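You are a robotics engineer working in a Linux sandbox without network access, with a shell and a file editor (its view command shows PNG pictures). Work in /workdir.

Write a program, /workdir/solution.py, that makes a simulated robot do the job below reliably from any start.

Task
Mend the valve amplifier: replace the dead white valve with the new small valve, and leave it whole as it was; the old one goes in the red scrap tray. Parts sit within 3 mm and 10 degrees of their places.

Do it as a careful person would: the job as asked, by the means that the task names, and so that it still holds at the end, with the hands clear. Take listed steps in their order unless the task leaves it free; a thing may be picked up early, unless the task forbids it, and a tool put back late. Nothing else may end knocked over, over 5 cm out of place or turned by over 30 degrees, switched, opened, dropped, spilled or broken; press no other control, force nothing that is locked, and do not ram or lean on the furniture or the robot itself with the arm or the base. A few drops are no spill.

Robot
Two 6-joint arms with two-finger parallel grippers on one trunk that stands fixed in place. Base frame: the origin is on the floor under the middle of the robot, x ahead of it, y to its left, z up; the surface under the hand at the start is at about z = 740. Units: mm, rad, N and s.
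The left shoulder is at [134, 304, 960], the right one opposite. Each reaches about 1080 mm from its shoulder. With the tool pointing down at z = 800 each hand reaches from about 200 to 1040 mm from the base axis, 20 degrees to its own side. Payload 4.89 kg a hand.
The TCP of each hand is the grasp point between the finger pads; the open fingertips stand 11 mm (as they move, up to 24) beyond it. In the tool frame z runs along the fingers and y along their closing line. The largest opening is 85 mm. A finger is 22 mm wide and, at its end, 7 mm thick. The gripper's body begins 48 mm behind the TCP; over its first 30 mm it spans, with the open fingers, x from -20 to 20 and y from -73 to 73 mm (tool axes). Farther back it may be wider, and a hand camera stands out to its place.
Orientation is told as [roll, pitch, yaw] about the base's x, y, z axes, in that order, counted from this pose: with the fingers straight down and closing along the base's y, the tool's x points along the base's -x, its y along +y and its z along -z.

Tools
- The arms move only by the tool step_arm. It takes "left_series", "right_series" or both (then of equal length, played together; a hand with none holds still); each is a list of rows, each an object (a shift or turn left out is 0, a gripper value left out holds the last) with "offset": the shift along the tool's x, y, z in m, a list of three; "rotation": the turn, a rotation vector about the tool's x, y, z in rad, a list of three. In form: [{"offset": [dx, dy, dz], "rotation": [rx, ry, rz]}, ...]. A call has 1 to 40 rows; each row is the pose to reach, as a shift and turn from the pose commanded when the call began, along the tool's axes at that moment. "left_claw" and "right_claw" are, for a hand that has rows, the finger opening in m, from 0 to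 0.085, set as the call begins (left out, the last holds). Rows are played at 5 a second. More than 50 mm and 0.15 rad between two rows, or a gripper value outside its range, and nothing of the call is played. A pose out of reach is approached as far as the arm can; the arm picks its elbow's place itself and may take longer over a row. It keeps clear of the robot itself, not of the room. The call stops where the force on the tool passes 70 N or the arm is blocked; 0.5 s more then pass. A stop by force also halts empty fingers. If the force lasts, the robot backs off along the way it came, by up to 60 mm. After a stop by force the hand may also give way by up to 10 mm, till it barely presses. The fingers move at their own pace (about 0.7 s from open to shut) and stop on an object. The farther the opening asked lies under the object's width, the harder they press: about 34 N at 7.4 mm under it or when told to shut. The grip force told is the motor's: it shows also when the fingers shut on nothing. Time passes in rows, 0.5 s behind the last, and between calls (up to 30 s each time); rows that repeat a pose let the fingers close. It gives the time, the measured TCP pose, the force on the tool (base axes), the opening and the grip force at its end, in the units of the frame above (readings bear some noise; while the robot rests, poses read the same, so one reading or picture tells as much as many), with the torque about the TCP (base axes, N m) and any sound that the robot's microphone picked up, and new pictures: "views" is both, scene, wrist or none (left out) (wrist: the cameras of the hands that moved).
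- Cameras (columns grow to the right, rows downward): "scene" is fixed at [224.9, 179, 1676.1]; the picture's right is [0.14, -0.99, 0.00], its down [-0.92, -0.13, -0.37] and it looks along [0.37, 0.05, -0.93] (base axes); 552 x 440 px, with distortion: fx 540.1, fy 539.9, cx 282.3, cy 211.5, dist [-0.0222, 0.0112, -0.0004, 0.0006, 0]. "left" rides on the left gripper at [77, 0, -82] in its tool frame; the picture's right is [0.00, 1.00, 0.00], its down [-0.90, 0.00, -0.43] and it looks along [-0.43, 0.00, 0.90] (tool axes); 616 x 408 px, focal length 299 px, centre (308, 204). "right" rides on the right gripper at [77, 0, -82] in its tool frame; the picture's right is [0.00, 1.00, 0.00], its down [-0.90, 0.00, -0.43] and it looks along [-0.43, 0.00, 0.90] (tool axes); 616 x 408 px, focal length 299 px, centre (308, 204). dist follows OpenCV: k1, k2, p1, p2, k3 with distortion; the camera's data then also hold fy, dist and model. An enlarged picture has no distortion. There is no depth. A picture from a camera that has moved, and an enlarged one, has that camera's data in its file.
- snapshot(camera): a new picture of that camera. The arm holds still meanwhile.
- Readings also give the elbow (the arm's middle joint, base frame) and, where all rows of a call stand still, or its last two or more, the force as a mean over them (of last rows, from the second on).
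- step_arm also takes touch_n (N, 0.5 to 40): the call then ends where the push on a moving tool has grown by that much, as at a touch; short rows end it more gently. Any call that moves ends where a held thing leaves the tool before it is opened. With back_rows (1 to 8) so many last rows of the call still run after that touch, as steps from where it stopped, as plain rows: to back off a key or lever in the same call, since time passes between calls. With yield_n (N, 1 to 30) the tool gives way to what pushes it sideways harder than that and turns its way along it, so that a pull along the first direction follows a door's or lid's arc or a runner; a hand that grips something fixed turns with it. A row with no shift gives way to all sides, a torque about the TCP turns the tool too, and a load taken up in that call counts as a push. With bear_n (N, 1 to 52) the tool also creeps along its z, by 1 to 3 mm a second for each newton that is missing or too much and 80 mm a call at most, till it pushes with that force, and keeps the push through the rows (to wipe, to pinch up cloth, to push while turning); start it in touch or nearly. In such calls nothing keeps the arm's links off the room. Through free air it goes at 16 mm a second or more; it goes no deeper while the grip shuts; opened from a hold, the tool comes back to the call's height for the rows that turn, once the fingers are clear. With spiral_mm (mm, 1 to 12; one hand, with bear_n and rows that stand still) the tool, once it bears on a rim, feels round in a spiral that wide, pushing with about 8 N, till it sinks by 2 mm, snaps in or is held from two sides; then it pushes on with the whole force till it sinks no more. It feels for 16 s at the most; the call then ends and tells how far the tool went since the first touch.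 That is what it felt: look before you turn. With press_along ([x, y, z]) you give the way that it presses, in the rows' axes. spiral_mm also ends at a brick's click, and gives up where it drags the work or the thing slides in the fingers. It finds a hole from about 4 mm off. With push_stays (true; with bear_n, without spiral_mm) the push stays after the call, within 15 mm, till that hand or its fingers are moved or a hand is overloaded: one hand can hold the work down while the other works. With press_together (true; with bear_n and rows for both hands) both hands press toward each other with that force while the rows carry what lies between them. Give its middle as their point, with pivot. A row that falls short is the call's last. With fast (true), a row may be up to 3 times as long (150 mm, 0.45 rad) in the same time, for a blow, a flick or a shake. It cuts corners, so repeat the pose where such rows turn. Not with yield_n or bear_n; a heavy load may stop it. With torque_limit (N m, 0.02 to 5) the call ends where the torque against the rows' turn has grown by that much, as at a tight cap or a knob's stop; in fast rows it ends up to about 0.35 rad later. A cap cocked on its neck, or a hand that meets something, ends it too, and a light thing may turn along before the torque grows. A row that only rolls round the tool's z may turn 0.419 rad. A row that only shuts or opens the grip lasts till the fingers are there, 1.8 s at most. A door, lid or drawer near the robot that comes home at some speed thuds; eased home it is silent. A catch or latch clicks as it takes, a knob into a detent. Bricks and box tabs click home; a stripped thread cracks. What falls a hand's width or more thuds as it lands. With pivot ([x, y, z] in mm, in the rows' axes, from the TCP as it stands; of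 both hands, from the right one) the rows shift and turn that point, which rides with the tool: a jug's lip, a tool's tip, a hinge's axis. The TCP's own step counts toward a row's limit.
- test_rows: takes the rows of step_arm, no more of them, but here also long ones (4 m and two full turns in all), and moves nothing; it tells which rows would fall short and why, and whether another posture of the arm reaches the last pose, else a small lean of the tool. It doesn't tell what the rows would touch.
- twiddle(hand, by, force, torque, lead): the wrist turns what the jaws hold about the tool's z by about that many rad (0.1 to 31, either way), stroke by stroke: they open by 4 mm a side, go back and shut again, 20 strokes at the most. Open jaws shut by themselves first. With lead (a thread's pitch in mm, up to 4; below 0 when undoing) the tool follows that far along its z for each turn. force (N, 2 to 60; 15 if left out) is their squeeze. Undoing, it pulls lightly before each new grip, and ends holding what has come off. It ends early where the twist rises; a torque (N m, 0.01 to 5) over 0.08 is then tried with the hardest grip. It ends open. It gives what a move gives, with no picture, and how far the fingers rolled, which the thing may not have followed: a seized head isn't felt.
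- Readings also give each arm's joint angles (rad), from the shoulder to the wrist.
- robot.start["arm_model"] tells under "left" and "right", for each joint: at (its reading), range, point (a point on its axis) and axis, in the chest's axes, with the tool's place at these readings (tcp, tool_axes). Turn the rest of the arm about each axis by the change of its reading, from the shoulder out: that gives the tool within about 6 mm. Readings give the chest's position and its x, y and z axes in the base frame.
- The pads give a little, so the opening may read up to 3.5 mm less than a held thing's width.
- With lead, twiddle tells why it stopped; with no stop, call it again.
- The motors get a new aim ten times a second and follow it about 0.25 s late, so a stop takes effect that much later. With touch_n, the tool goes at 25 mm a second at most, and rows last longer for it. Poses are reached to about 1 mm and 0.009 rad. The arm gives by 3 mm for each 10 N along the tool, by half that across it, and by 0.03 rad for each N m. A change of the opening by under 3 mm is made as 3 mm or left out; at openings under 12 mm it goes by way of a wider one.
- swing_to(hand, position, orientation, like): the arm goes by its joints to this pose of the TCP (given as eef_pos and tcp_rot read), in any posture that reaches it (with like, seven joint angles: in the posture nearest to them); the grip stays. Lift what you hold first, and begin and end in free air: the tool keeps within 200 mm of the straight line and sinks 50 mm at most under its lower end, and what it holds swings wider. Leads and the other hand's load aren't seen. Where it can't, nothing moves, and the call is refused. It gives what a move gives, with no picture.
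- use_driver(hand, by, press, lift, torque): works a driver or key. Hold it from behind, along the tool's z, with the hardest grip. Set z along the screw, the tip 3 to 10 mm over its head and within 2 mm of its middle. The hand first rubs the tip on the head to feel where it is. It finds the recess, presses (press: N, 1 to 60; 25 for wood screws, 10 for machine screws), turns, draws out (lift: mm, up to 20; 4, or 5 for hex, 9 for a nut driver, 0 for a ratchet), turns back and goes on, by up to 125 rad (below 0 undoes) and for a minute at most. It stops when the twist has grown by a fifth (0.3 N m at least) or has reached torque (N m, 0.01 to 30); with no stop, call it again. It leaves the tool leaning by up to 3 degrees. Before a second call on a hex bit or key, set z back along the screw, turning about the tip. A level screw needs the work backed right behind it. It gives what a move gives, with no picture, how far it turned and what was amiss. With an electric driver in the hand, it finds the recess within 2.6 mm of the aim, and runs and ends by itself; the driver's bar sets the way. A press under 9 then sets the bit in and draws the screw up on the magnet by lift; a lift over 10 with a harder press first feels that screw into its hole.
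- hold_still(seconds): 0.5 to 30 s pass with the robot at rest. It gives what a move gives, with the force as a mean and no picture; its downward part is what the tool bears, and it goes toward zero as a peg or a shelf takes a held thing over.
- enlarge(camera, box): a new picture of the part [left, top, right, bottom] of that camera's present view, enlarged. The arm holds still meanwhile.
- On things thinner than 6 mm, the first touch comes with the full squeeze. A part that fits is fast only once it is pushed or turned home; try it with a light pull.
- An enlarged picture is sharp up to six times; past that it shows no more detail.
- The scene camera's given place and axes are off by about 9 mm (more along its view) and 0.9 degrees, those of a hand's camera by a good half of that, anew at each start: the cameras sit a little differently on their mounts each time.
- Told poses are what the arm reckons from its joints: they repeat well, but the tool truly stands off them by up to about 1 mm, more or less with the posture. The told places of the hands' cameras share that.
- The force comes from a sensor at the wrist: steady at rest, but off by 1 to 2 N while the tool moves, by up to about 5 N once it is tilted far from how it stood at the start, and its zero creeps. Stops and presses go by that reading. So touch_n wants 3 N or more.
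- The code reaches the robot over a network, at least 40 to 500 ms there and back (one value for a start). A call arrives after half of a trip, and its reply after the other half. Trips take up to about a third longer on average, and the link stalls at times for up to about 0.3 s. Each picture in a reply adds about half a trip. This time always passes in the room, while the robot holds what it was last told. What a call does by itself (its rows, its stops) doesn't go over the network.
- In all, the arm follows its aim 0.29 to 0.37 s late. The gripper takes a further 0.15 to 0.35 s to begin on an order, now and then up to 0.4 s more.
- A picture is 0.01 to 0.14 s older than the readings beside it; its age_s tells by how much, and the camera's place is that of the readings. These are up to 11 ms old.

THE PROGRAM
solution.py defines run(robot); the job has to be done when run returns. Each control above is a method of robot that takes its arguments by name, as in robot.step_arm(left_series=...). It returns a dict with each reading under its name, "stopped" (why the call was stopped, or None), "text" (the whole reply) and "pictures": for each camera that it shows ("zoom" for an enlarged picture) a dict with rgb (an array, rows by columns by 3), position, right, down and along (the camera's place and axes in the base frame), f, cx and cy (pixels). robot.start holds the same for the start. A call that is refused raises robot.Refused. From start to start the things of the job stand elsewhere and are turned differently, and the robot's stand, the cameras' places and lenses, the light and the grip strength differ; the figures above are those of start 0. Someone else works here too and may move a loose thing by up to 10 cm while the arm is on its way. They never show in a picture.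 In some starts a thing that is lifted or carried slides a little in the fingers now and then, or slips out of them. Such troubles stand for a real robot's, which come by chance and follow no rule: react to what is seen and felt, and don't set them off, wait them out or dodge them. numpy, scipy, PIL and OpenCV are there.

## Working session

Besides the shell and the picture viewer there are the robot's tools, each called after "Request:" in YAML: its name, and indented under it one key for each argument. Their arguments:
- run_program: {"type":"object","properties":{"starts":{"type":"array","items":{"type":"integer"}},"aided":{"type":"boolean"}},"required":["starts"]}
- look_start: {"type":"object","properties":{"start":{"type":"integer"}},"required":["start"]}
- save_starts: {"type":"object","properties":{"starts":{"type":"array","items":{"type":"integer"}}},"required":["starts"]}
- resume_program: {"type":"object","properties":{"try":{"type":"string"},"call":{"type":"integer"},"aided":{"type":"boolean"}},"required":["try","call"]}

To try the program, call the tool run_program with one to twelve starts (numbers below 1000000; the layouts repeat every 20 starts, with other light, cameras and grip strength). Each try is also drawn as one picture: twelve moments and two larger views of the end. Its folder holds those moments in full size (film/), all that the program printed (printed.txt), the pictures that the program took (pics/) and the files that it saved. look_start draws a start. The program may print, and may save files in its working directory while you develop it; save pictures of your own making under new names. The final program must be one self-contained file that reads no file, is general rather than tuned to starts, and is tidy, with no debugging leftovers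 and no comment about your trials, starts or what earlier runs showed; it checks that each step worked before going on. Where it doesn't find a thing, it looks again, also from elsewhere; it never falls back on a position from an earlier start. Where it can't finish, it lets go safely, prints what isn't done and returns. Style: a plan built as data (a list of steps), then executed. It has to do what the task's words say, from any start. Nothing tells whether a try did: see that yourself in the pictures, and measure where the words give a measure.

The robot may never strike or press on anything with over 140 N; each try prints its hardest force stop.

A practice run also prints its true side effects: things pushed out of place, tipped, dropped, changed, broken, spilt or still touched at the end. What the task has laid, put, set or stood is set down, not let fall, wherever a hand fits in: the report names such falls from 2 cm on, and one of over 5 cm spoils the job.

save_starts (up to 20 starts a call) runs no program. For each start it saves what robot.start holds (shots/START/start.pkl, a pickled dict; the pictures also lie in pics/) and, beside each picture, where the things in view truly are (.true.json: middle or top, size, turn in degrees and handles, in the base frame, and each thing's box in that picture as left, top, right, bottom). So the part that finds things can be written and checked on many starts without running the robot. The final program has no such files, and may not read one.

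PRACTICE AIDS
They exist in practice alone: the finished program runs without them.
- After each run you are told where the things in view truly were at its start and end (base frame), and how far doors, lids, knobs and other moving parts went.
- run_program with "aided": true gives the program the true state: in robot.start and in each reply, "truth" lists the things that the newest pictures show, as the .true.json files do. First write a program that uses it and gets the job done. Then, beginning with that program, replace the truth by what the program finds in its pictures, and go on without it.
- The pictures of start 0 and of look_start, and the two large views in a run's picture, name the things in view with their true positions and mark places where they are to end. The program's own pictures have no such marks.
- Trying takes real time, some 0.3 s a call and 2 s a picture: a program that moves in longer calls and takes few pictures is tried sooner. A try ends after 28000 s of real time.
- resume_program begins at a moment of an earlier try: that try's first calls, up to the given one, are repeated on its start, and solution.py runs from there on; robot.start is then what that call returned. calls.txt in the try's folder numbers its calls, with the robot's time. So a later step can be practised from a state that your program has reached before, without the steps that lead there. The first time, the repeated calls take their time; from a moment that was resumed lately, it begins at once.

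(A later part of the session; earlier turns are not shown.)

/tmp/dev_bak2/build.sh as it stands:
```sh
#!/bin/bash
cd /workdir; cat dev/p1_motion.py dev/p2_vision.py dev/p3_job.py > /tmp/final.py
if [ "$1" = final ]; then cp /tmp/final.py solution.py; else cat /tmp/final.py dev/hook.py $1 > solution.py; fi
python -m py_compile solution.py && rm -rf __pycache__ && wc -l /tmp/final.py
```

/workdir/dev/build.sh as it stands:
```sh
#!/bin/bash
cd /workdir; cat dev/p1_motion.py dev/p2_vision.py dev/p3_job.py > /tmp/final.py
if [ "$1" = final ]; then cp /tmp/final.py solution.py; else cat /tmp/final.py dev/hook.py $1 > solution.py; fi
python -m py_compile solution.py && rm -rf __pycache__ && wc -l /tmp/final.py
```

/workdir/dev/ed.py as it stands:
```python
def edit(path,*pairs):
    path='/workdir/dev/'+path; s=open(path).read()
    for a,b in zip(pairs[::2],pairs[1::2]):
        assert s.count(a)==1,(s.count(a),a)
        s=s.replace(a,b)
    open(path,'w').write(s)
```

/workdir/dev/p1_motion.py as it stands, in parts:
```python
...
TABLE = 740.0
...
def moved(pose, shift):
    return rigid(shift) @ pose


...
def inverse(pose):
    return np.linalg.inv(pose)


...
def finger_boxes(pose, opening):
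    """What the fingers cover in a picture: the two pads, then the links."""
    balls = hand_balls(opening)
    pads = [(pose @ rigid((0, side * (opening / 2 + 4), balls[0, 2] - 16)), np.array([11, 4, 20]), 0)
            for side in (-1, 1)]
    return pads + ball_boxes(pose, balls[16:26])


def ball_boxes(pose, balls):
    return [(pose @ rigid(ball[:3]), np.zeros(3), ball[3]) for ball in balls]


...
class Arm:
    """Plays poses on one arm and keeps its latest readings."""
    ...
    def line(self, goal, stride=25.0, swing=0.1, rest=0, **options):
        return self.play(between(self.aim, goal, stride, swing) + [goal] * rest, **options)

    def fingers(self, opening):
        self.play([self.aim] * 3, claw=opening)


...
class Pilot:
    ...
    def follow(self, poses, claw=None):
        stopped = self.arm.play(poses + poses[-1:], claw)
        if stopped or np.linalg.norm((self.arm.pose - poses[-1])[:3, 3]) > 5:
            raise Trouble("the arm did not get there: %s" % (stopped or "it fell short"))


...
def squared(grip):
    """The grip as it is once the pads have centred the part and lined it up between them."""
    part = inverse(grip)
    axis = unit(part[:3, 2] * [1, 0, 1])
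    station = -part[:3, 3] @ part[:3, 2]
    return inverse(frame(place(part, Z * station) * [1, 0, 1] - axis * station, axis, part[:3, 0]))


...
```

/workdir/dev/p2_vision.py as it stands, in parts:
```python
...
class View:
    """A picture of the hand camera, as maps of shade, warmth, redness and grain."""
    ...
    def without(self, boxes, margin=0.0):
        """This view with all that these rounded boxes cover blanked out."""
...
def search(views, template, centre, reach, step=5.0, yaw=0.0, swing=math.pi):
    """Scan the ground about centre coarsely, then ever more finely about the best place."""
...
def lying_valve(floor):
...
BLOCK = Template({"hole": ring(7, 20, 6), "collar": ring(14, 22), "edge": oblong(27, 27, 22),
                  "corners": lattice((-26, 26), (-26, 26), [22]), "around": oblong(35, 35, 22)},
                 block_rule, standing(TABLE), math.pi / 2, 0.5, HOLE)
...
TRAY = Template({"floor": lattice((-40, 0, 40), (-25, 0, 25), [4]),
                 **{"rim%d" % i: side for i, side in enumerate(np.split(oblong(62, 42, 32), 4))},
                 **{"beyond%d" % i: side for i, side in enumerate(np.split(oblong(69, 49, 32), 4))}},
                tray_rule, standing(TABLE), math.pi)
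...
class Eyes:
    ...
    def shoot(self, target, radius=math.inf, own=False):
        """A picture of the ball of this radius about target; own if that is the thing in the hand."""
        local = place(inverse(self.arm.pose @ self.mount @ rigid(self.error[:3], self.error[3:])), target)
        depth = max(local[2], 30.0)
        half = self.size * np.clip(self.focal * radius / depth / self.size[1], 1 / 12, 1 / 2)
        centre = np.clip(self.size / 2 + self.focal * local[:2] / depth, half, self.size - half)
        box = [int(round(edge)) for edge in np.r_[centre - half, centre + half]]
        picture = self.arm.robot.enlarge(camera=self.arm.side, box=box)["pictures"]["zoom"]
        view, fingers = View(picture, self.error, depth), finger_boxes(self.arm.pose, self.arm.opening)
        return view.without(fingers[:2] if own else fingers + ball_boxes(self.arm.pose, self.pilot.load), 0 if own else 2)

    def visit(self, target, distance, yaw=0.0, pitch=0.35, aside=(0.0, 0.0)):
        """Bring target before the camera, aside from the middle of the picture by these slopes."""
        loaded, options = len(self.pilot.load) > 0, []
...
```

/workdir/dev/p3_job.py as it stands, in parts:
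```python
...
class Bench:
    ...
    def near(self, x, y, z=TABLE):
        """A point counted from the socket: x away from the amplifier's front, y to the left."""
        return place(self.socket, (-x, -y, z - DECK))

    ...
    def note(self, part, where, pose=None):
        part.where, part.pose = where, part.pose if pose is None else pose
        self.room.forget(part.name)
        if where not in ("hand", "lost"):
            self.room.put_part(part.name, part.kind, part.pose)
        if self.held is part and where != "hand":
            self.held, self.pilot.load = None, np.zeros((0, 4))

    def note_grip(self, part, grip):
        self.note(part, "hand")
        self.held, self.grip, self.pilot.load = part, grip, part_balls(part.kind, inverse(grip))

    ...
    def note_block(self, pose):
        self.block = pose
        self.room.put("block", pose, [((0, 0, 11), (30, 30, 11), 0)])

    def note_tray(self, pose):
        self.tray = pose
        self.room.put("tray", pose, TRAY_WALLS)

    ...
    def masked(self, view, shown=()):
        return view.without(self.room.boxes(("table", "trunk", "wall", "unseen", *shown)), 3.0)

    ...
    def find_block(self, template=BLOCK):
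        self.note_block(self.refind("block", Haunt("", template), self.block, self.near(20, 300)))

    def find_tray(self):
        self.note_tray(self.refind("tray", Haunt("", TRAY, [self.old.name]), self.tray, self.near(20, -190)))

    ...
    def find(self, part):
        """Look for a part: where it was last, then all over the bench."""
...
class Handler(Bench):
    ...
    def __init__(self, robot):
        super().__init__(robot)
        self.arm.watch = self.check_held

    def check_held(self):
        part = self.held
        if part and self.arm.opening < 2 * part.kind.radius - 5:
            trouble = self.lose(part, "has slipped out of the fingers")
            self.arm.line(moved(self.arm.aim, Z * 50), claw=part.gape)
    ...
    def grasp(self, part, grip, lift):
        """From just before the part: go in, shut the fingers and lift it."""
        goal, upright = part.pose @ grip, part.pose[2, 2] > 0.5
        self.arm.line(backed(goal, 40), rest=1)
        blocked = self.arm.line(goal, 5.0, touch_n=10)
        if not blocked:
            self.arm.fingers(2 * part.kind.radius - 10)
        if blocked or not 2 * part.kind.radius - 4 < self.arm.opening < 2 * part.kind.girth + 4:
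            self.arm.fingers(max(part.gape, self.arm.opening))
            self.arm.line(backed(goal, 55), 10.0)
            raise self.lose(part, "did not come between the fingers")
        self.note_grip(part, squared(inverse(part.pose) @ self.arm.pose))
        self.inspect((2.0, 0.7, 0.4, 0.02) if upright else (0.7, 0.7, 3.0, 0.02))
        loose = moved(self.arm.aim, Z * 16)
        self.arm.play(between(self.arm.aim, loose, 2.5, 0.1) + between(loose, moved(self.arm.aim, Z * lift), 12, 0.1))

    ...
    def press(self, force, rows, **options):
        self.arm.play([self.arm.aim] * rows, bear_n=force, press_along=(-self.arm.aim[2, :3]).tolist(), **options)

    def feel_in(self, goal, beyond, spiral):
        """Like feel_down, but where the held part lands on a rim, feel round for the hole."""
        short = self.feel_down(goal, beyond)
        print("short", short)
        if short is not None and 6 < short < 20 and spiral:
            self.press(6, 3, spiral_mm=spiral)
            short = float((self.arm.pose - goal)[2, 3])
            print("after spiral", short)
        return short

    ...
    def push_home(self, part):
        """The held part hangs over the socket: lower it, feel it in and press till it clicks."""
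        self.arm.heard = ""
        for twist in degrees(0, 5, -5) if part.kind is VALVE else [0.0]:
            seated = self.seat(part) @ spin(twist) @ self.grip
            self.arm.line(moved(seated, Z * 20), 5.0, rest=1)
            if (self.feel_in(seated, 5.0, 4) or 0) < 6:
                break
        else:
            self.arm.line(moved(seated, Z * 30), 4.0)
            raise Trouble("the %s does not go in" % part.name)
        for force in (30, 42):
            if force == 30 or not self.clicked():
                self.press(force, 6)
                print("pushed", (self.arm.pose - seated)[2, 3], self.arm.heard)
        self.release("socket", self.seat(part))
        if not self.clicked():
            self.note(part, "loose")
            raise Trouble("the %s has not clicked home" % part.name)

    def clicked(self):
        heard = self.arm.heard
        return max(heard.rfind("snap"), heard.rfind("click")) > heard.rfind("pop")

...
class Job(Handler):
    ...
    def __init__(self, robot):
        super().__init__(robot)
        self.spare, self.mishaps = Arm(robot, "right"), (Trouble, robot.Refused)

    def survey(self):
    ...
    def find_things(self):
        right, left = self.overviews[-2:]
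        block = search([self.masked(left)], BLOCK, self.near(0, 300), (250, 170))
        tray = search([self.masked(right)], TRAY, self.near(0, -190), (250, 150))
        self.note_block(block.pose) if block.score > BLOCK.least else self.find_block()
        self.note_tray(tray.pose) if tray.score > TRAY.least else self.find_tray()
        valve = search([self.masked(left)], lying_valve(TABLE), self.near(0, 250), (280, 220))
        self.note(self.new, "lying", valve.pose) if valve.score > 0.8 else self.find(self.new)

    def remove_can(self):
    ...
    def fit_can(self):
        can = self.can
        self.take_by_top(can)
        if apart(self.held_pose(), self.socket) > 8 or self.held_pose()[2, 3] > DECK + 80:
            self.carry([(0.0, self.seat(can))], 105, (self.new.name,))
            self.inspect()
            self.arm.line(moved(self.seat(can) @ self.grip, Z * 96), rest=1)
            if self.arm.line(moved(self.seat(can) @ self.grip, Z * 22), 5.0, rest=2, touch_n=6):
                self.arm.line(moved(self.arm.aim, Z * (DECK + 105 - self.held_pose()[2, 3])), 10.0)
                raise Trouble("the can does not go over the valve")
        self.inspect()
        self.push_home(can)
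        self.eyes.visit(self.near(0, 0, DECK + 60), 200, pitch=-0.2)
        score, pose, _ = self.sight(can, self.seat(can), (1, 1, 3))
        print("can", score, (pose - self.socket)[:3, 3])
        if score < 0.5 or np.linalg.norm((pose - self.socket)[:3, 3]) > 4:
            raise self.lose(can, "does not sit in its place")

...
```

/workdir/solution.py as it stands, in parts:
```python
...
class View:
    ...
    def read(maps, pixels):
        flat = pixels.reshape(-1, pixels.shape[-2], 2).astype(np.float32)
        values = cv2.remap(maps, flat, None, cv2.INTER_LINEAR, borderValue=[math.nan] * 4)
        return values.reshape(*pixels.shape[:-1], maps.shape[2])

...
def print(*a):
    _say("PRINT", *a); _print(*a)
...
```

```bash
cd /workdir && cp -r dev /tmp/dev_bak3 && python - <<'EOF'
import sys; sys.path.insert(0,'dev')
from ed import edit
edit('p1_motion.py',
'''        if stopped or np.linalg.norm((self.arm.pose - poses[-1])[:3, 3]) > 5:
            raise Trouble''',
'''        if stopped or np.linalg.norm((self.arm.pose - poses[-1])[:3, 3]) > 5:
            self.arm.line(moved(self.arm.aim, Z * 30), 10.0)
            raise Trouble''')
edit('p3_job.py',
'''        self.arm.watch = self.check_held

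    def check_held(self):
        part = self.held
        if part and self.arm.opening < 2 * part.kind.radius - 5:
''',
'''        self.arm.watch, self.width = self.check_held, 0.0
        self.mishaps = (Trouble, robot.Refused, ValueError)

    def check_held(self):
        part = self.held
        if part and self.arm.opening < self.width - 2:
''',
'''        self.note_grip(part, squared(inverse(part.pose) @ self.arm.pose))
''',
'''        self.width = min(self.arm.opening, 2 * part.kind.radius)
        self.note_grip(part, squared(inverse(part.pose) @ self.arm.pose))
''',
'''        self.spare, self.mishaps = Arm(robot, "right"), (Trouble, robot.Refused)
''',
'''        self.spare = Arm(robot, "right")
''',
'''        print("short", short)
''', '',
'''            print("after spiral", short)
''', '',
'''                print("pushed", (self.arm.pose - seated)[2, 3], self.arm.heard)
''', '',
'''        print("can", score, (pose - self.socket)[:3, 3])
''', '',
'''        self.note_block(block.pose) if block.score > BLOCK.least else self.find_block()
        self.note_tray(tray.pose) if tray.score > TRAY.least else self.find_tray()
        valve = search([self.masked(left)], lying_valve(TABLE), self.near(0, 250), (280, 220))
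        self.note(self.new, "lying", valve.pose) if valve.score > 0.8 else self.find(self.new)
''',
'''        if block.score > BLOCK.least:
            self.note_block(block.pose)
        else:
            self.find_block()
        if tray.score > TRAY.least:
            self.note_tray(tray.pose)
        else:
            self.find_tray()
        valve = search([self.masked(left)], lying_valve(TABLE), self.near(0, 250), (280, 220))
        if valve.score > 0.8:
            self.note(self.new, "lying", valve.pose)
        else:
            self.find(self.new)
''',
'''        for force in (30, 42):
            if force == 30 or not self.clicked():
                self.press(force, 6)
''',
'''        self.press(30, 6)
        if not self.clicked():
            self.press(42, 6)
''')
edit('p2_vision.py',
'''        view, fingers = View(picture, self.error, depth), finger_boxes(self.arm.pose, self.arm.opening)
        return view.without(fingers[:2] if own else fingers + ball_boxes(self.arm.pose, self.pilot.load), 0 if own else 2)
''',
'''        view, fingers = View(picture, self.error, depth), finger_boxes(self.arm.pose, self.arm.opening)
        if own:
            return view.without(fingers[:2])
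        return view.without(fingers + ball_boxes(self.arm.pose, self.pilot.load), 2.0)
''')
EOF
dev/build.sh final; awk 'length>120{print FILENAME": "FNR": "length}' dev/p*.py; grep -n "print" solution.py; python -m pyflakes solution.py 2>&1 | head; cat dev/mk; cat dev/sum
```

```text
1576 /tmp/final.py
1571:                print("%s: %s" % (step.name, mishap))
1574:            print("Not done: " + "; ".join(left.name for left in PLAN[number:]))
1576:    print("The valve is replaced.")
python3.13: No module named pyflakes
#!/bin/bash
cd /workdir; (python dev/mock.py $1 $3 > /tmp/a.txt 2>&1 &  python dev/mock.py $2 $3 > /tmp/b.txt 2>&1; wait); cat /tmp/a.txt /tmp/b.txt | cut -c1-${W:-330}
#!/bin/bash
# sum 019 : one line a run
for d in /workdir/runs/$1_*; do echo "$(basename $d): $(grep -v '^short\|^pushed\|^can 0\|^can 1\|^after' $d/printed.txt | sed 's/.*: //' | tr '\n' '|') $(grep -c blocked $d/log.txt) blocked; shorts $(grep '^short\|^after' $d/printed.txt | awk '{printf "%s%.0f ", ($1=="after"?">":""), $NF}')"; done
```

```bash
cd /workdir && python - <<'EOF'
import ast, collections, re
src=open('solution.py').read()
t=ast.parse(src)
defs=set()
for n in ast.walk(t):
    if isinstance(n,(ast.FunctionDef,ast.ClassDef)): defs.add(n.name)
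    if isinstance(n,ast.Name) and isinstance(n.ctx,ast.Store): defs.add(n.id)
    if isinstance(n,ast.Attribute) and isinstance(n.ctx,ast.Store): defs.add(n.attr)
    if isinstance(n,ast.arg): defs.add(n.arg)
    if isinstance(n,ast.alias): defs.add((n.asname or n.name))
for d in sorted(defs):
    if len(re.findall(r'\b'+re.escape(d)+r'\b',src))<2: print("once:",d)
# unused args / locals
for f in ast.walk(t):
    if isinstance(f,ast.FunctionDef):
        loads={n.id for n in ast.walk(f) if isinstance(n,ast.Name) and isinstance(n.ctx,ast.Load)}
        for a in f.args.args:
            if a.arg not in loads and a.arg!='self': print("unused arg",f.name,a.arg)
        for n in ast.walk(f):
            if isinstance(n,ast.Name) and isinstance(n.ctx,ast.Store) and n.id not in loads and n.id!='_': print("unused local",f.name,n.id)
EOF
sed -n 1,30p dev/mock.py; (time dev/mk 0-9 10-19 0.03) 2>&1 | cut -c1-200
```

```text
once: SOCKET_TOP
once: TRAY_RIM
once: run
"""planning-only test: python dev/mock.py layouts(0-19 | r100-140) [slip_prob]"""
import sys,pickle,time,types,random,traceback,os
os.environ['OMP_NUM_THREADS']='1'; os.environ['OPENBLAS_NUM_THREADS']='1'
sys.path.insert(0,'/workdir/dev')
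from layouts import layouts
for _f in ('p1_motion','p2_vision','p3_job'): exec(compile(open(f'/workdir/dev/{_f}.py').read(),_f,'exec'))
np.set_printoptions(precision=1,suppress=True,linewidth=170)
out=[]; _print=print
def print(*a):
    s=' '.join(map(str,a))
    if not s.startswith(('short','pushed','can ','after')): out.append(s)
if os.environ.get('SPOT'): CAN_SPOT,SPARE_SPOT=eval(os.environ['SPOT'])
class Refused(Exception): pass
class Bot:
    Refused=Refused
    def __init__(s,start): s.start=start; s.r=dict(start); s.calls=0; s.job=None
    def step_arm(s,left_series=None,right_series=None,left_claw=None,**o):
        s.calls+=1; r=s.r=dict(s.r,stopped=None,heard='snap' if 'bear_n' in o else '')
        if not left_series: return r
        arm=s.job.arm; a=arm.angles; T=arm.aim
        for row in left_series:
            P=arm.aim@rigid(np.array(row['offset'])*1000,row['rotation'])
            d=inverse(T)@P; assert np.linalg.norm(d[:3,3])<50 and np.linalg.norm(turn_of(d))<0.15
            b=arm.linkage.solve(P,a)
            if b is None: out.append('!ik'); break
            a,T=b,P
        r['left_eef_pos']=T[:3,3]; r['left_tcp_rot']=Rotation.from_matrix(T[:3,:3]*[-1,1,-1]).as_euler('xyz')
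        j=np.zeros(7); j[Linkage.JOINTS]=a; r['left_joint angles']=j
        if left_claw is not None:
            c=round(left_claw*1000,3); r['left_opening']={19:28.5,30:40.3}.get(c,c)
1 ok S[825. 115.] v[-53. 356.] 35 b[ 10. 277.] calls 117 cpu 21 c90/0 d40/1 n-36/0 n33/0 n90/0 DROP [  5.1 -73.8  16. ] n40/1 n90/0 c90/0 ['the new valve has slipped out of the fingers']
4 ok S[675. 115.] v[-180.  199.] -196 b[108. 329.] calls 99 cpu 19 c90/0 DROP [-173.6   37.4  -34.5] c40/1 d40/1 n0/0 n47/0 n74/2 c90/0 ['the can has slipped out of the fingers']
5 ok S[675. 115.] v[ 96. 399.] -16 b[ 82. 282.] calls 98 cpu 22 c90/0 d40/1 DROP [-26.3  29.4  16. ] d40/2 n32/2 n40/0 n90/0 c90/0 ['the dead valve has slipped out of the fingers']
6 ok S[625. 215.] v[126. 330.] -255 b[-15. 288.] calls 120 cpu 20 c90/0 DROP [ 30.9 -53.   20.5] c26/3 DROP [ 36.5 -54.2  20.5] c0/1 c40/0 d40/1 n-12/0 n40/0 n90/0 c90/0 ['the can has slipped out of t
12 ok S[625. 165.] v[-126.  170.] 101 b[ 38. 302.] calls 104 cpu 14 c90/0 d40/1 n33/3 DROP [-184.9  111.7  -39. ] n-12/0 n40/0 n86/1 c90/0 ['the new valve has slipped out of the fingers']
13 ok S[625. 165.] v[104. 331.] -81 b[ 14. 279.] calls 101 cpu 14 c90/0 d40/2 n12/0 DROP [-118.1  212.5  -39. ] n0/0 n40/0 n90/0 c90/0 ['the new valve has slipped out of the fingers']
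14 ok S[725. 115.] v[197. 345.] -87 b[  5. 331.] calls 91 cpu 11 c90/0 d40/1 n33/1 n78/1 c90/0 DROP [ 31.8 -32.8  46. ] c90/0 ['the can has slipped out of the fingers']
15 ok S[625. 115.] v[-91. 340.] 55 b[-60. 292.] calls 90 cpu 13 c90/0 DROP [-117.    13.8   -9. ] d40/2 n-24/2 n40/0 n86/0 c90/0 ['the can has slipped out of the fingers']
16 ok S[625. 115.] v[  4. 390.] -82 b[ 47. 283.] calls 103 cpu 16 c90/0 DROP [-121.2    7.5  -34.5] c40/1 d40/1 n33/1 DROP [106.  320.8 -39. ] n33/2 n90/0 c90/0 ['the can has slipped out of the finger
17 ok S[725. 115.] v[-53. 342.] -176 b[101. 302.] calls 98 cpu 25 c90/0 d40/1 DROP [  48.1 -193.7  -39. ] d14/4 d40/1 n33/1 n86/1 c90/0 ['the dead valve has slipped out of the fingers']

real	2m34.268s
user	5m2.947s
sys	0m0.260s
```

```bash
cd /workdir && tail -15 dev/mock.py; grep -n "SOCKET_TOP\|TRAY_RIM" dev/*.py | cut -c1-120; sed -i '/^SOCKET_TOP = /d;/^TRAY_RIM = /d' dev/p1_motion.py; dev/build.sh final
```

```text
    W['leaflet']=moved(LEAFLET.laid(ly+math.pi/2),(l[0]-66,l[1],0))
    return W,'S%s v%s %.0f b%s'%(S[:2].round(),(v-S)[:2].round(),math.degrees(vy),(b-S)[:2].round())
if __name__=='__main__':
    SLIP=float(sys.argv[2]) if len(sys.argv)>2 else 0
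    ns=[n for a in sys.argv[1].split(',') for n in range(int(a.split('-')[0]),int(a.split('-')[-1])+1)]
    _Job=Job
    for n in ns:
        rng=random.Random(n); out.clear(); t0=time.process_time()
        bot=Bot(pickle.load(open(f'/workdir/shots/{n%20}/start.pkl','rb'))); JOB=bot.job=Mock(bot); JOB.W,desc=world(n); JOB.log=[]
        Job=lambda r:JOB
        try: run(bot)
        except Exception: out.append(traceback.format_exc()[-700:])
        msgs=[m for i,m in enumerate(out) if m not in out[:i]]
        ok=out[-1]=='The valve is replaced.'
        if not ok or len(msgs)>1 or os.environ.get('V'): _print(n,'ok' if ok else 'FAIL',desc,'calls',bot.calls,'cpu %.0f'%(time.process_time()-t0),' '.join(JOB.log),[m.split(': ')[-1][:70] if 'Not done' not in m and 'Error' not in m else m[-500 if 'Error' in m else 0:][:500 if 'Error' in m else 40] for m in msgs if 'replaced' not in m],flush=True)
dev/p1_motion.py:21:SOCKET_TOP = DECK + 15.0
dev/p1_motion.py:24:TRAY_RIM = TABLE + 32.0
1574 /tmp/final.py
```

Request:
run_program:
  starts: [100,101,102,103,104,105,106,107,108,109]
  aided: false

```text
start 100: the program ran to its end; ended at 271 s after 135 calls; force stops 0; side effects: none; picture: runs/020_start100/film.png
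truly, at the start (base frame, mm): big power valve middle [575.0, 332.0, 848.0], turned -90.0 degrees; big power valve middle [575.0, 392.0, 848.0], turned -90.0 degrees; new small valve middle [561.0, 504.0, 756.0], turned -46.0 degrees; blue shielding can middle [575.0, 215.0, 841.0], turned -90.0 degrees; dead white valve middle [575.0, 215.0, 839.0], turned -90.0 degrees; scrap tray top [541.0, 18.0, 744.0], turned -101.0 degrees; red scrap tray middle [541.0, 18.0, 756.0], turned -101.0 degrees; red jack plug middle [544.0, -111.0, 747.0], turned 179.0 degrees; yellow jack plug middle [588.0, -93.0, 747.0], turned 179.0 degrees; valve amplifier chassis middle [606.0, 270.0, 803.0], turned -90.0 degrees; green jack plug middle [632.0, -109.0, 747.0], turned 179.0 degrees; purple jack plug middle [676.0, -99.0, 747.0], turned 179.0 degrees
truly, at the end (base frame, mm): big power valve middle [575.0, 332.0, 848.0], turned -90.0 degrees; big power valve middle [575.0, 392.0, 848.0], turned -90.0 degrees; new small valve middle [575.0, 215.0, 839.0], turned -89.0 degrees; blue shielding can middle [575.0, 215.0, 841.0], turned -90.0 degrees; dead white valve middle [550.0, 15.0, 760.0], turned 79.0 degrees; scrap tray top [541.0, 18.0, 744.0], turned -101.0 degrees; valve amplifier chassis middle [606.0, 270.0, 803.0], turned -90.0 degrees; red scrap tray middle [541.0, 18.0, 756.0], turned -101.0 degrees; red jack plug middle [544.0, -111.0, 747.0], turned 179.0 degrees; yellow jack plug middle [588.0, -93.0, 747.0], turned 179.0 degrees
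The valve is replaced.

start 101: the program ran to its end; ended at 494 s after 244 calls; force stops 0; side effects: none; picture: runs/020_start101/film.png
truly, at the start (base frame, mm): big power valve middle [825.0, 232.0, 848.0], turned -90.0 degrees; big power valve middle [825.0, 292.0, 848.0], turned -90.0 degrees; new small valve middle [772.0, 471.0, 756.0], turned 113.0 degrees; blue shielding can middle [825.0, 115.0, 841.0], turned -90.0 degrees; dead white valve middle [825.0, 115.0, 839.0], turned -90.0 degrees; scrap tray top [773.0, -78.0, 744.0], turned -92.0 degrees; red scrap tray middle [773.0, -78.0, 756.0], turned -92.0 degrees; red jack plug middle [794.0, -211.0, 747.0], turned 179.0 degrees; yellow jack plug middle [838.0, -193.0, 747.0], turned 179.0 degrees
truly, at the end (base frame, mm): big power valve middle [825.0, 232.0, 848.0], turned -90.0 degrees; big power valve middle [825.0, 292.0, 848.0], turned -90.0 degrees; new small valve middle [825.0, 115.0, 839.0], turned -92.0 degrees; blue shielding can middle [825.0, 115.0, 841.0], turned -107.0 degrees; dead white valve middle [773.0, -77.0, 760.0], turned 91.0 degrees; scrap tray top [773.0, -78.0, 744.0], turned -92.0 degrees; valve amplifier chassis middle [856.0, 170.0, 803.0], turned -90.0 degrees; red scrap tray middle [773.0, -78.0, 756.0], turned -92.0 degrees; valve leaflet middle [1078.0, 178.0, 873.0], turned -91.0 degrees; valve block middle [835.0, 392.0, 751.0], turned -98.0 degrees; yellow jack plug middle [838.0, -193.0, 747.0], turned 179.0 degrees
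put the can back on: the can has slipped out of the fingers
put the can back on: the can stood upside down
put the can back on: the can has slipped out of the fingers
put the can back on: the can has slipped out of the fingers
see that the dead valve is still in the tray: the dead valve is not in the tray
see that the dead valve is still in the tray: the dead valve is not where it was
see that the dead valve is still in the tray: the dead valve is not where it was
The valve is replaced.

start 102: the program ran to its end; ended at 281 s after 137 calls; force stops 0; side effects: none; picture: runs/020_start102/film.png
truly, at the start (base frame, mm): big power valve middle [725.0, 332.0, 848.0], turned -90.0 degrees; big power valve middle [725.0, 392.0, 848.0], turned -90.0 degrees; new small valve middle [883.0, 558.0, 756.0], turned 102.0 degrees; blue shielding can middle [725.0, 215.0, 841.0], turned -90.0 degrees; dead white valve middle [725.0, 215.0, 839.0], turned -90.0 degrees; scrap tray top [733.0, 14.0, 744.0], turned -81.0 degrees; valve block middle [626.0, 505.0, 751.0], turned -84.0 degrees; red scrap tray middle [733.0, 14.0, 756.0], turned -81.0 degrees; red jack plug middle [694.0, -111.0, 747.0], turned 179.0 degrees; yellow jack plug middle [738.0, -93.0, 747.0], turned 179.0 degrees; green jack plug middle [782.0, -109.0, 747.0], turned 179.0 degrees; purple jack plug middle [826.0, -99.0, 747.0], turned 179.0 degrees; valve amplifier chassis middle [756.0, 270.0, 803.0], turned -90.0 degrees
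truly, at the end (base frame, mm): big power valve middle [725.0, 332.0, 849.0], turned -91.0 degrees; big power valve middle [725.0, 392.0, 848.0], turned -90.0 degrees; new small valve middle [725.0, 215.0, 839.0], turned -90.0 degrees; dead white valve middle [733.0, 17.0, 760.0], turned 101.0 degrees; scrap tray top [733.0, 14.0, 744.0], turned -81.0 degrees; valve amplifier chassis middle [756.0, 270.0, 803.0], turned -90.0 degrees; red scrap tray middle [733.0, 14.0, 756.0], turned -81.0 degrees; valve block middle [626.0, 505.0, 751.0], turned -84.0 degrees; yellow jack plug middle [738.0, -93.0, 747.0], turned 179.0 degrees
The valve is replaced.

start 103: the program ran to its end; ended at 242 s after 120 calls; force stops 0; side effects: none; picture: runs/020_start103/film.png
truly, at the start (base frame, mm): big power valve middle [625.0, 332.0, 848.0], turned -90.0 degrees; big power valve middle [625.0, 392.0, 848.0], turned -90.0 degrees; new small valve middle [721.0, 613.0, 756.0], turned 40.0 degrees; blue shielding can middle [625.0, 215.0, 841.0], turned -90.0 degrees; dead white valve middle [625.0, 215.0, 839.0], turned -90.0 degrees; scrap tray top [566.0, 22.0, 744.0], turned -100.0 degrees; valve block middle [633.0, 497.0, 751.0], turned -82.0 degrees; valve amplifier chassis middle [656.0, 270.0, 803.0], turned -90.0 degrees; red scrap tray middle [566.0, 22.0, 756.0], turned -100.0 degrees; red jack plug middle [594.0, -111.0, 747.0], turned 179.0 degrees; yellow jack plug middle [638.0, -93.0, 747.0], turned 179.0 degrees; green jack plug middle [682.0, -109.0, 747.0], turned 179.0 degrees
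truly, at the end (base frame, mm): big power valve middle [625.0, 332.0, 848.0], turned -90.0 degrees; big power valve middle [625.0, 392.0, 848.0], turned -90.0 degrees; new small valve middle [625.0, 215.0, 839.0], turned -91.0 degrees; blue shielding can middle [625.0, 215.0, 841.0], turned -90.0 degrees; dead white valve middle [568.0, 30.0, 760.0], turned 84.0 degrees; scrap tray top [566.0, 22.0, 744.0], turned -100.0 degrees; valve amplifier chassis middle [656.0, 270.0, 803.0], turned -90.0 degrees; red scrap tray middle [566.0, 22.0, 756.0], turned -100.0 degrees; valve block middle [633.0, 497.0, 751.0], turned -82.0 degrees; yellow jack plug middle [638.0, -93.0, 747.0], turned 179.0 degrees
The valve is replaced.

start 104: the program ran to its end; ended at 267 s after 138 calls; force stops 0; side effects: none; picture: runs/020_start104/film.png
truly, at the start (base frame, mm): big power valve middle [675.0, 232.0, 848.0], turned -90.0 degrees; big power valve middle [675.0, 292.0, 848.0], turned -90.0 degrees; new small valve middle [495.0, 314.0, 756.0], turned -118.0 degrees; blue shielding can middle [675.0, 115.0, 841.0], turned -90.0 degrees; dead white valve middle [675.0, 115.0, 839.0], turned -90.0 degrees; scrap tray top [602.0, -85.0, 744.0], turned -88.0 degrees; red scrap tray middle [602.0, -85.0, 756.0], turned -88.0 degrees; red jack plug middle [644.0, -211.0, 747.0], turned 179.0 degrees; yellow jack plug middle [688.0, -193.0, 747.0], turned 179.0 degrees; green jack plug middle [732.0, -209.0, 747.0], turned 179.0 degrees; valve amplifier chassis middle [706.0, 170.0, 803.0], turned -90.0 degrees; purple jack plug middle [776.0, -199.0, 747.0], turned 179.0 degrees
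truly, at the end (base frame, mm): big power valve middle [675.0, 232.0, 848.0], turned -90.0 degrees; big power valve middle [675.0, 292.0, 848.0], turned -90.0 degrees; new small valve middle [675.0, 115.0, 839.0], turned -91.0 degrees; blue shielding can middle [675.0, 115.0, 841.0], turned -90.0 degrees; dead white valve middle [602.0, -77.0, 760.0], turned 96.0 degrees; scrap tray top [602.0, -85.0, 744.0], turned -88.0 degrees; valve amplifier chassis middle [706.0, 170.0, 803.0], turned -90.0 degrees; red scrap tray middle [602.0, -85.0, 756.0], turned -88.0 degrees; red jack plug middle [644.0, -211.0, 747.0], turned 179.0 degrees; yellow jack plug middle [688.0, -193.0, 747.0], turned 179.0 degrees
The valve is replaced.

start 105: the program ran to its end; ended at 283 s after 127 calls; force stops 0; side effects: none; picture: runs/020_start105/film.png
truly, at the start (base frame, mm): big power valve middle [675.0, 232.0, 848.0], turned -90.0 degrees; big power valve middle [675.0, 292.0, 848.0], turned -90.0 degrees; new small valve middle [771.0, 514.0, 756.0], turned 62.0 degrees; blue shielding can middle [675.0, 115.0, 841.0], turned -90.0 degrees; dead white valve middle [675.0, 115.0, 839.0], turned -90.0 degrees; scrap tray top [674.0, -74.0, 744.0], turned -84.0 degrees; valve block middle [757.0, 397.0, 751.0], turned -119.0 degrees; valve amplifier chassis middle [706.0, 170.0, 803.0], turned -90.0 degrees; red scrap tray middle [674.0, -74.0, 756.0], turned -84.0 degrees; red jack plug middle [644.0, -211.0, 747.0], turned 179.0 degrees
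truly, at the end (base frame, mm): big power valve middle [675.0, 232.0, 848.0], turned -90.0 degrees; big power valve middle [675.0, 292.0, 848.0], turned -90.0 degrees; new small valve middle [753.0, 392.0, 777.0], turned -90.0 degrees; blue shielding can middle [524.0, 160.0, 786.0], turned -90.0 degrees; dead white valve middle [673.0, -74.0, 760.0], turned 98.0 degrees; scrap tray top [674.0, -74.0, 744.0], turned -84.0 degrees; valve block middle [758.0, 398.0, 751.0], turned -120.0 degrees; valve amplifier chassis middle [706.0, 170.0, 803.0], turned -90.0 degrees; valve leaflet middle [995.0, 75.0, 873.0], turned -107.0 degrees; red jack plug middle [644.0, -211.0, 747.0], turned 179.0 degrees
stand the new valve in its block: the new valve has slipped out of the fingers
stand the new valve in its block: the arm did not get there: it fell short
stand the new valve in its block: the new valve does not stand
stand the new valve in its block: the new valve did not come between the fingers
stand the new valve in its block: the new valve is not where it was
stand the new valve in its block: the new valve is not where it was
Not done: stand the new valve in its block; push the new valve home; put the can back on; see that the dead valve is still in the tray; draw the hand back

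start 106: the program ran to its end; ended at 279 s after 137 calls; force stops 0; side effects: none; picture: runs/020_start106/film.png
truly, at the start (base frame, mm): big power valve middle [625.0, 332.0, 848.0], turned -90.0 degrees; big power valve middle [625.0, 392.0, 848.0], turned -90.0 degrees; new small valve middle [751.0, 545.0, 756.0], turned -177.0 degrees; blue shielding can middle [625.0, 215.0, 841.0], turned -90.0 degrees; dead white valve middle [625.0, 215.0, 839.0], turned -90.0 degrees; scrap tray top [704.0, 27.0, 744.0], turned -80.0 degrees; valve block middle [610.0, 503.0, 751.0], turned -106.0 degrees; red jack plug middle [594.0, -111.0, 747.0], turned 179.0 degrees; yellow jack plug middle [638.0, -93.0, 747.0], turned 179.0 degrees; valve amplifier chassis middle [656.0, 270.0, 803.0], turned -90.0 degrees; red scrap tray middle [704.0, 27.0, 756.0], turned -80.0 degrees; green jack plug middle [682.0, -109.0, 747.0], turned 179.0 degrees
truly, at the end (base frame, mm): big power valve middle [625.0, 332.0, 848.0], turned -90.0 degrees; big power valve middle [625.0, 392.0, 848.0], turned -90.0 degrees; new small valve middle [625.0, 215.0, 839.0], turned -90.0 degrees; blue shielding can middle [625.0, 215.0, 841.0], turned -90.0 degrees; dead white valve middle [702.0, 34.0, 760.0], turned 102.0 degrees; scrap tray top [704.0, 27.0, 744.0], turned -80.0 degrees; valve amplifier chassis middle [656.0, 270.0, 803.0], turned -90.0 degrees; red scrap tray middle [704.0, 27.0, 756.0], turned -80.0 degrees; valve block middle [610.0, 503.0, 751.0], turned -106.0 degrees
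The valve is replaced.

start 107: the program ran to its end; ended at 249 s after 118 calls; force stops 0; side effects: none; picture: runs/020_start107/film.png
truly, at the start (base frame, mm): big power valve middle [675.0, 282.0, 848.0], turned -90.0 degrees; big power valve middle [675.0, 342.0, 848.0], turned -90.0 degrees; new small valve middle [710.0, 562.0, 756.0], turned 55.0 degrees; blue shielding can middle [675.0, 165.0, 841.0], turned -90.0 degrees; dead white valve middle [675.0, 165.0, 839.0], turned -90.0 degrees; scrap tray top [715.0, -25.0, 744.0], turned -76.0 degrees; valve block middle [618.0, 462.0, 751.0], turned -92.0 degrees; valve amplifier chassis middle [706.0, 220.0, 803.0], turned -90.0 degrees; red scrap tray middle [715.0, -25.0, 756.0], turned -76.0 degrees
truly, at the end (base frame, mm): big power valve middle [675.0, 282.0, 848.0], turned -90.0 degrees; big power valve middle [675.0, 342.0, 848.0], turned -90.0 degrees; new small valve middle [675.0, 165.0, 839.0], turned -90.0 degrees; blue shielding can middle [675.0, 165.0, 841.0], turned -90.0 degrees; dead white valve middle [713.0, -17.0, 760.0], turned 107.0 degrees; scrap tray top [715.0, -25.0, 744.0], turned -76.0 degrees; valve amplifier chassis middle [706.0, 220.0, 803.0], turned -90.0 degrees; red scrap tray middle [715.0, -25.0, 756.0], turned -76.0 degrees; valve leaflet middle [926.0, 115.0, 873.0], turned -92.0 degrees; valve block middle [618.0, 463.0, 751.0], turned -92.0 degrees; yellow jack plug middle [688.0, -143.0, 747.0], turned 179.0 degrees
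The valve is replaced.

start 108: the program ran to its end; ended at 254 s after 123 calls; force stops 0; side effects: none; picture: runs/020_start108/film.png
truly, at the start (base frame, mm): big power valve middle [825.0, 232.0, 848.0], turned -90.0 degrees; big power valve middle [825.0, 292.0, 848.0], turned -90.0 degrees; new small valve middle [728.0, 454.0, 756.0], turned -76.0 degrees; blue shielding can middle [825.0, 115.0, 841.0], turned -90.0 degrees; dead white valve middle [825.0, 115.0, 839.0], turned -90.0 degrees; scrap tray top [909.0, -87.0, 744.0], turned -85.0 degrees
truly, at the end (base frame, mm): big power valve middle [825.0, 232.0, 848.0], turned -90.0 degrees; big power valve middle [825.0, 292.0, 848.0], turned -90.0 degrees; new small valve middle [825.0, 115.0, 839.0], turned -91.0 degrees; blue shielding can middle [825.0, 115.0, 841.0], turned -90.0 degrees; dead white valve middle [906.0, -80.0, 760.0], turned 100.0 degrees; scrap tray top [909.0, -87.0, 744.0], turned -85.0 degrees; valve amplifier chassis middle [856.0, 170.0, 803.0], turned -90.0 degrees; red scrap tray middle [909.0, -87.0, 756.0], turned -85.0 degrees; valve block middle [859.0, 394.0, 751.0], turned -75.0 degrees
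The valve is replaced.

start 109: the program ran to its end; ended at 273 s after 137 calls; force stops 0; side effects: none; picture: runs/020_start109/film.png
truly, at the start (base frame, mm): big power valve middle [575.0, 282.0, 848.0], turned -90.0 degrees; big power valve middle [575.0, 342.0, 848.0], turned -90.0 degrees; new small valve middle [673.0, 445.0, 756.0], turned -54.0 degrees; blue shielding can middle [575.0, 165.0, 841.0], turned -90.0 degrees; dead white valve middle [575.0, 165.0, 839.0], turned -90.0 degrees; scrap tray top [605.0, -24.0, 744.0], turned -88.0 degrees; valve block middle [518.0, 453.0, 751.0], turned -126.0 degrees; red scrap tray middle [605.0, -24.0, 756.0], turned -88.0 degrees; yellow jack plug middle [588.0, -143.0, 747.0], turned 179.0 degrees; red jack plug middle [544.0, -161.0, 747.0], turned 179.0 degrees; valve amplifier chassis middle [606.0, 220.0, 803.0], turned -90.0 degrees; green jack plug middle [632.0, -159.0, 747.0], turned 179.0 degrees; purple jack plug middle [676.0, -149.0, 747.0], turned 179.0 degrees; valve leaflet middle [908.0, 223.0, 873.0], turned -86.0 degrees
truly, at the end (base frame, mm): big power valve middle [575.0, 282.0, 848.0], turned -90.0 degrees; big power valve middle [575.0, 342.0, 848.0], turned -90.0 degrees; new small valve middle [575.0, 165.0, 839.0], turned -91.0 degrees; dead white valve middle [604.0, -16.0, 760.0], turned 96.0 degrees; scrap tray top [605.0, -24.0, 744.0], turned -88.0 degrees; valve amplifier chassis middle [606.0, 220.0, 803.0], turned -90.0 degrees; red scrap tray middle [605.0, -24.0, 756.0], turned -88.0 degrees; valve block middle [518.0, 453.0, 751.0], turned -126.0 degrees; red jack plug middle [544.0, -161.0, 747.0], turned 179.0 degrees; yellow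 jack plug middle [588.0, -143.0, 747.0], turned 179.0 degrees
The valve is replaced.
```

View /workdir/runs/020_start102/film.png

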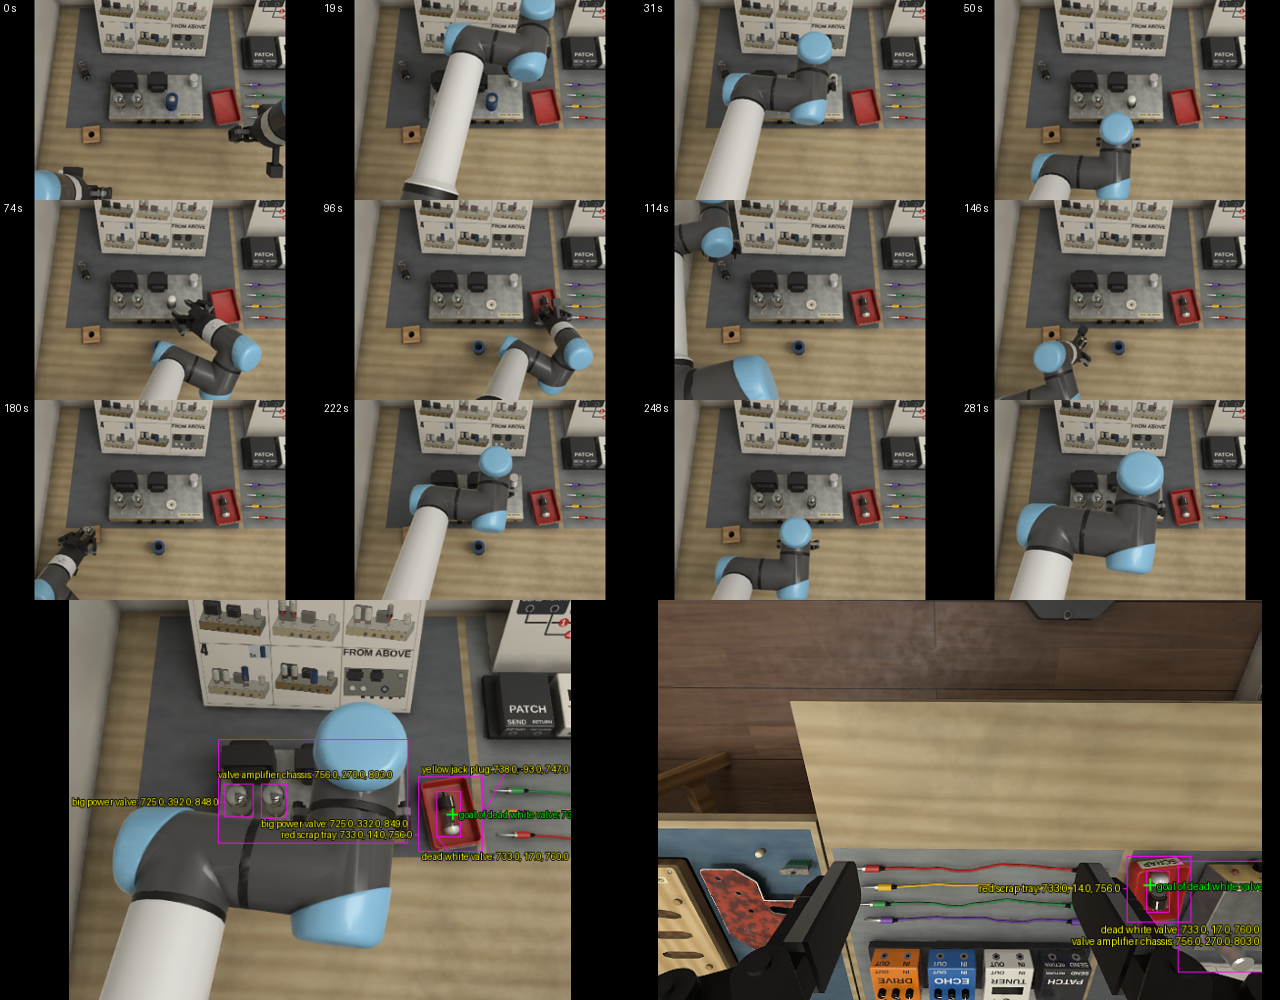

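View /workdir/runs/020_start105/film.png

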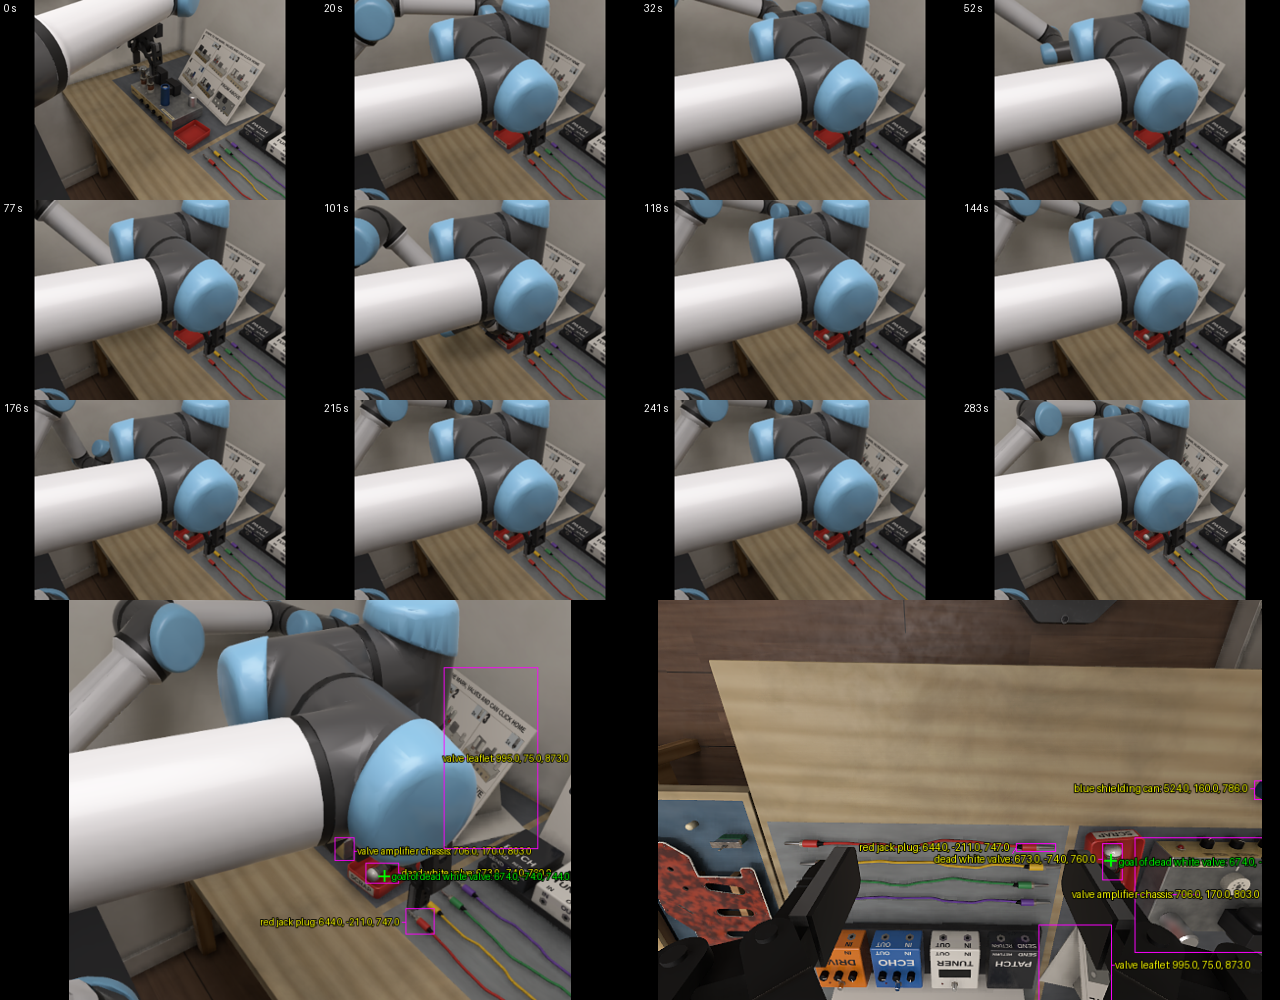

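```bash
cd /workdir && ls runs/020_start105 runs/020_start105/film; ls runs/020_start105/pics | head -80 | tr '\n' ' '; echo; head -c 1500 runs/020_start105/calls.txt
```

```text
runs/020_start105:
calls.txt
film
film.png
pics
printed.txt
solution.py

runs/020_start105/film:
00_0s.png
01_20s.png
02_32s.png
03_52s.png
04_77s.png
05_101s.png
06_118s.png
07_144s.png
08_176s.png
09_215s.png
10_241s.png
11_283s.png
000_left.json 000_left.png 000_right.json 000_right.png 000_scene.json 000_scene.png 003_zoom.json 003_zoom.png 006_zoom.json 006_zoom.png 009_zoom.json 009_zoom.png 011_zoom.json 011_zoom.png 014_zoom.json 014_zoom.png 016_zoom.json 016_zoom.png 019_zoom.json 019_zoom.png 021_zoom.json 021_zoom.png 024_zoom.json 024_zoom.png 027_zoom.json 027_zoom.png 032_zoom.json 032_zoom.png 036_zoom.json 036_zoom.png 042_zoom.json 042_zoom.png 045_zoom.json 045_zoom.png 047_zoom.json 047_zoom.png 054_zoom.json 054_zoom.png 058_zoom.json 058_zoom.png 059_zoom.json 059_zoom.png 067_zoom.json 067_zoom.png 069_zoom.json 069_zoom.png 072_zoom.json 072_zoom.png 074_zoom.json 074_zoom.png 079_zoom.json 079_zoom.png 084_zoom.json 084_zoom.png 086_zoom.json 086_zoom.png 089_zoom.json 089_zoom.png 091_zoom.json 091_zoom.png 096_zoom.json 096_zoom.png 103_zoom.json 103_zoom.png 104_zoom.json 104_zoom.png 111_zoom.json 111_zoom.png 113_zoom.json 113_zoom.png 116_zoom.json 116_zoom.png 118_zoom.json 118_zoom.png 120_zoom.json 120_zoom.png 123_zoom.json 123_zoom.png 125_zoom.json 125_zoom.png 
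1 2.2 s step_arm
2 4.9 s step_arm
3 5.1 s enlarge
4 8.4 s step_arm
5 8.6 s enlarge
6 11.9 s step_arm
7 12.1 s enlarge
8 16.4 s step_arm
9 16.7 s enlarge
10 19.7 s step_arm
11 20.0 s enlarge
12 22.4 s step_arm
13 22.6 s enlarge
14 25.1 s step_arm
15 25.3 s enlarge
16 28.4 s step_arm
17 28.6 s enlarge
18 32.3 s step_arm
19 32.5 s enlarge
20 37.9 s step_arm
21 38.1 s enlarge
22 39.5 s step_arm
23 42.0 s step_arm
24 44.0 s step_arm
25 44.2 s enlarge
26 48.1 s step_arm
27 51.6 s step_arm
28 51.9 s enlarge
29 53.6 s step_arm
30 57.3 s step_arm
31 59.1 s step_arm
32 61.4 s step_arm
33 61.6 s enlarge
34 63.9 s step_arm
35 64.2 s enlarge
36 67.5 s step_arm
37 67.8 s enlarge
38 76.7 s step_arm
39 78.0 s step_arm
40 80.4 s step_arm
41 83.1 s step_arm
42 83.3 s enlarge
43 86.0 s step_arm
44 94.2 s step_arm
45 94.4 s enlarge
46 94.9 s enlarge
47 96.6 s step_arm
48 101.0 s step_arm
49 102.8 s step_arm
50 105.1 s step_arm
51 111.0 s step_arm
52 111.3 s enlarge
53 115.9 s step_arm
54 116.2 s enlarge
55 118.3 s step_arm
56 118.6 s enlarge
57 121.8 s step_arm
58 122.0 s enlarge
59 123.6 s step_arm
60 126.2 s step_arm
61 128.3 s step_arm
62 128.5 s enlarge
63 131.3 s step_arm
64 132.5 s step_arm
65 134.6 s step_arm
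66 134.8 s enlarge
67 137.2 s step_arm
68 137.4 s enlarge
69 144.0 s step_arm
70 144.2 s enlarge
71 149.6 s step_arm
72 149.8 s enlarge
73 151.4 s step_arm
74 154.1 s step_arm
75 156.1 s step_arm
76 156.4 s enlarge
77 159.2 s step_arm
78 167.2 s step_arm
79 168.6 s step_arm
80 176.4 
```

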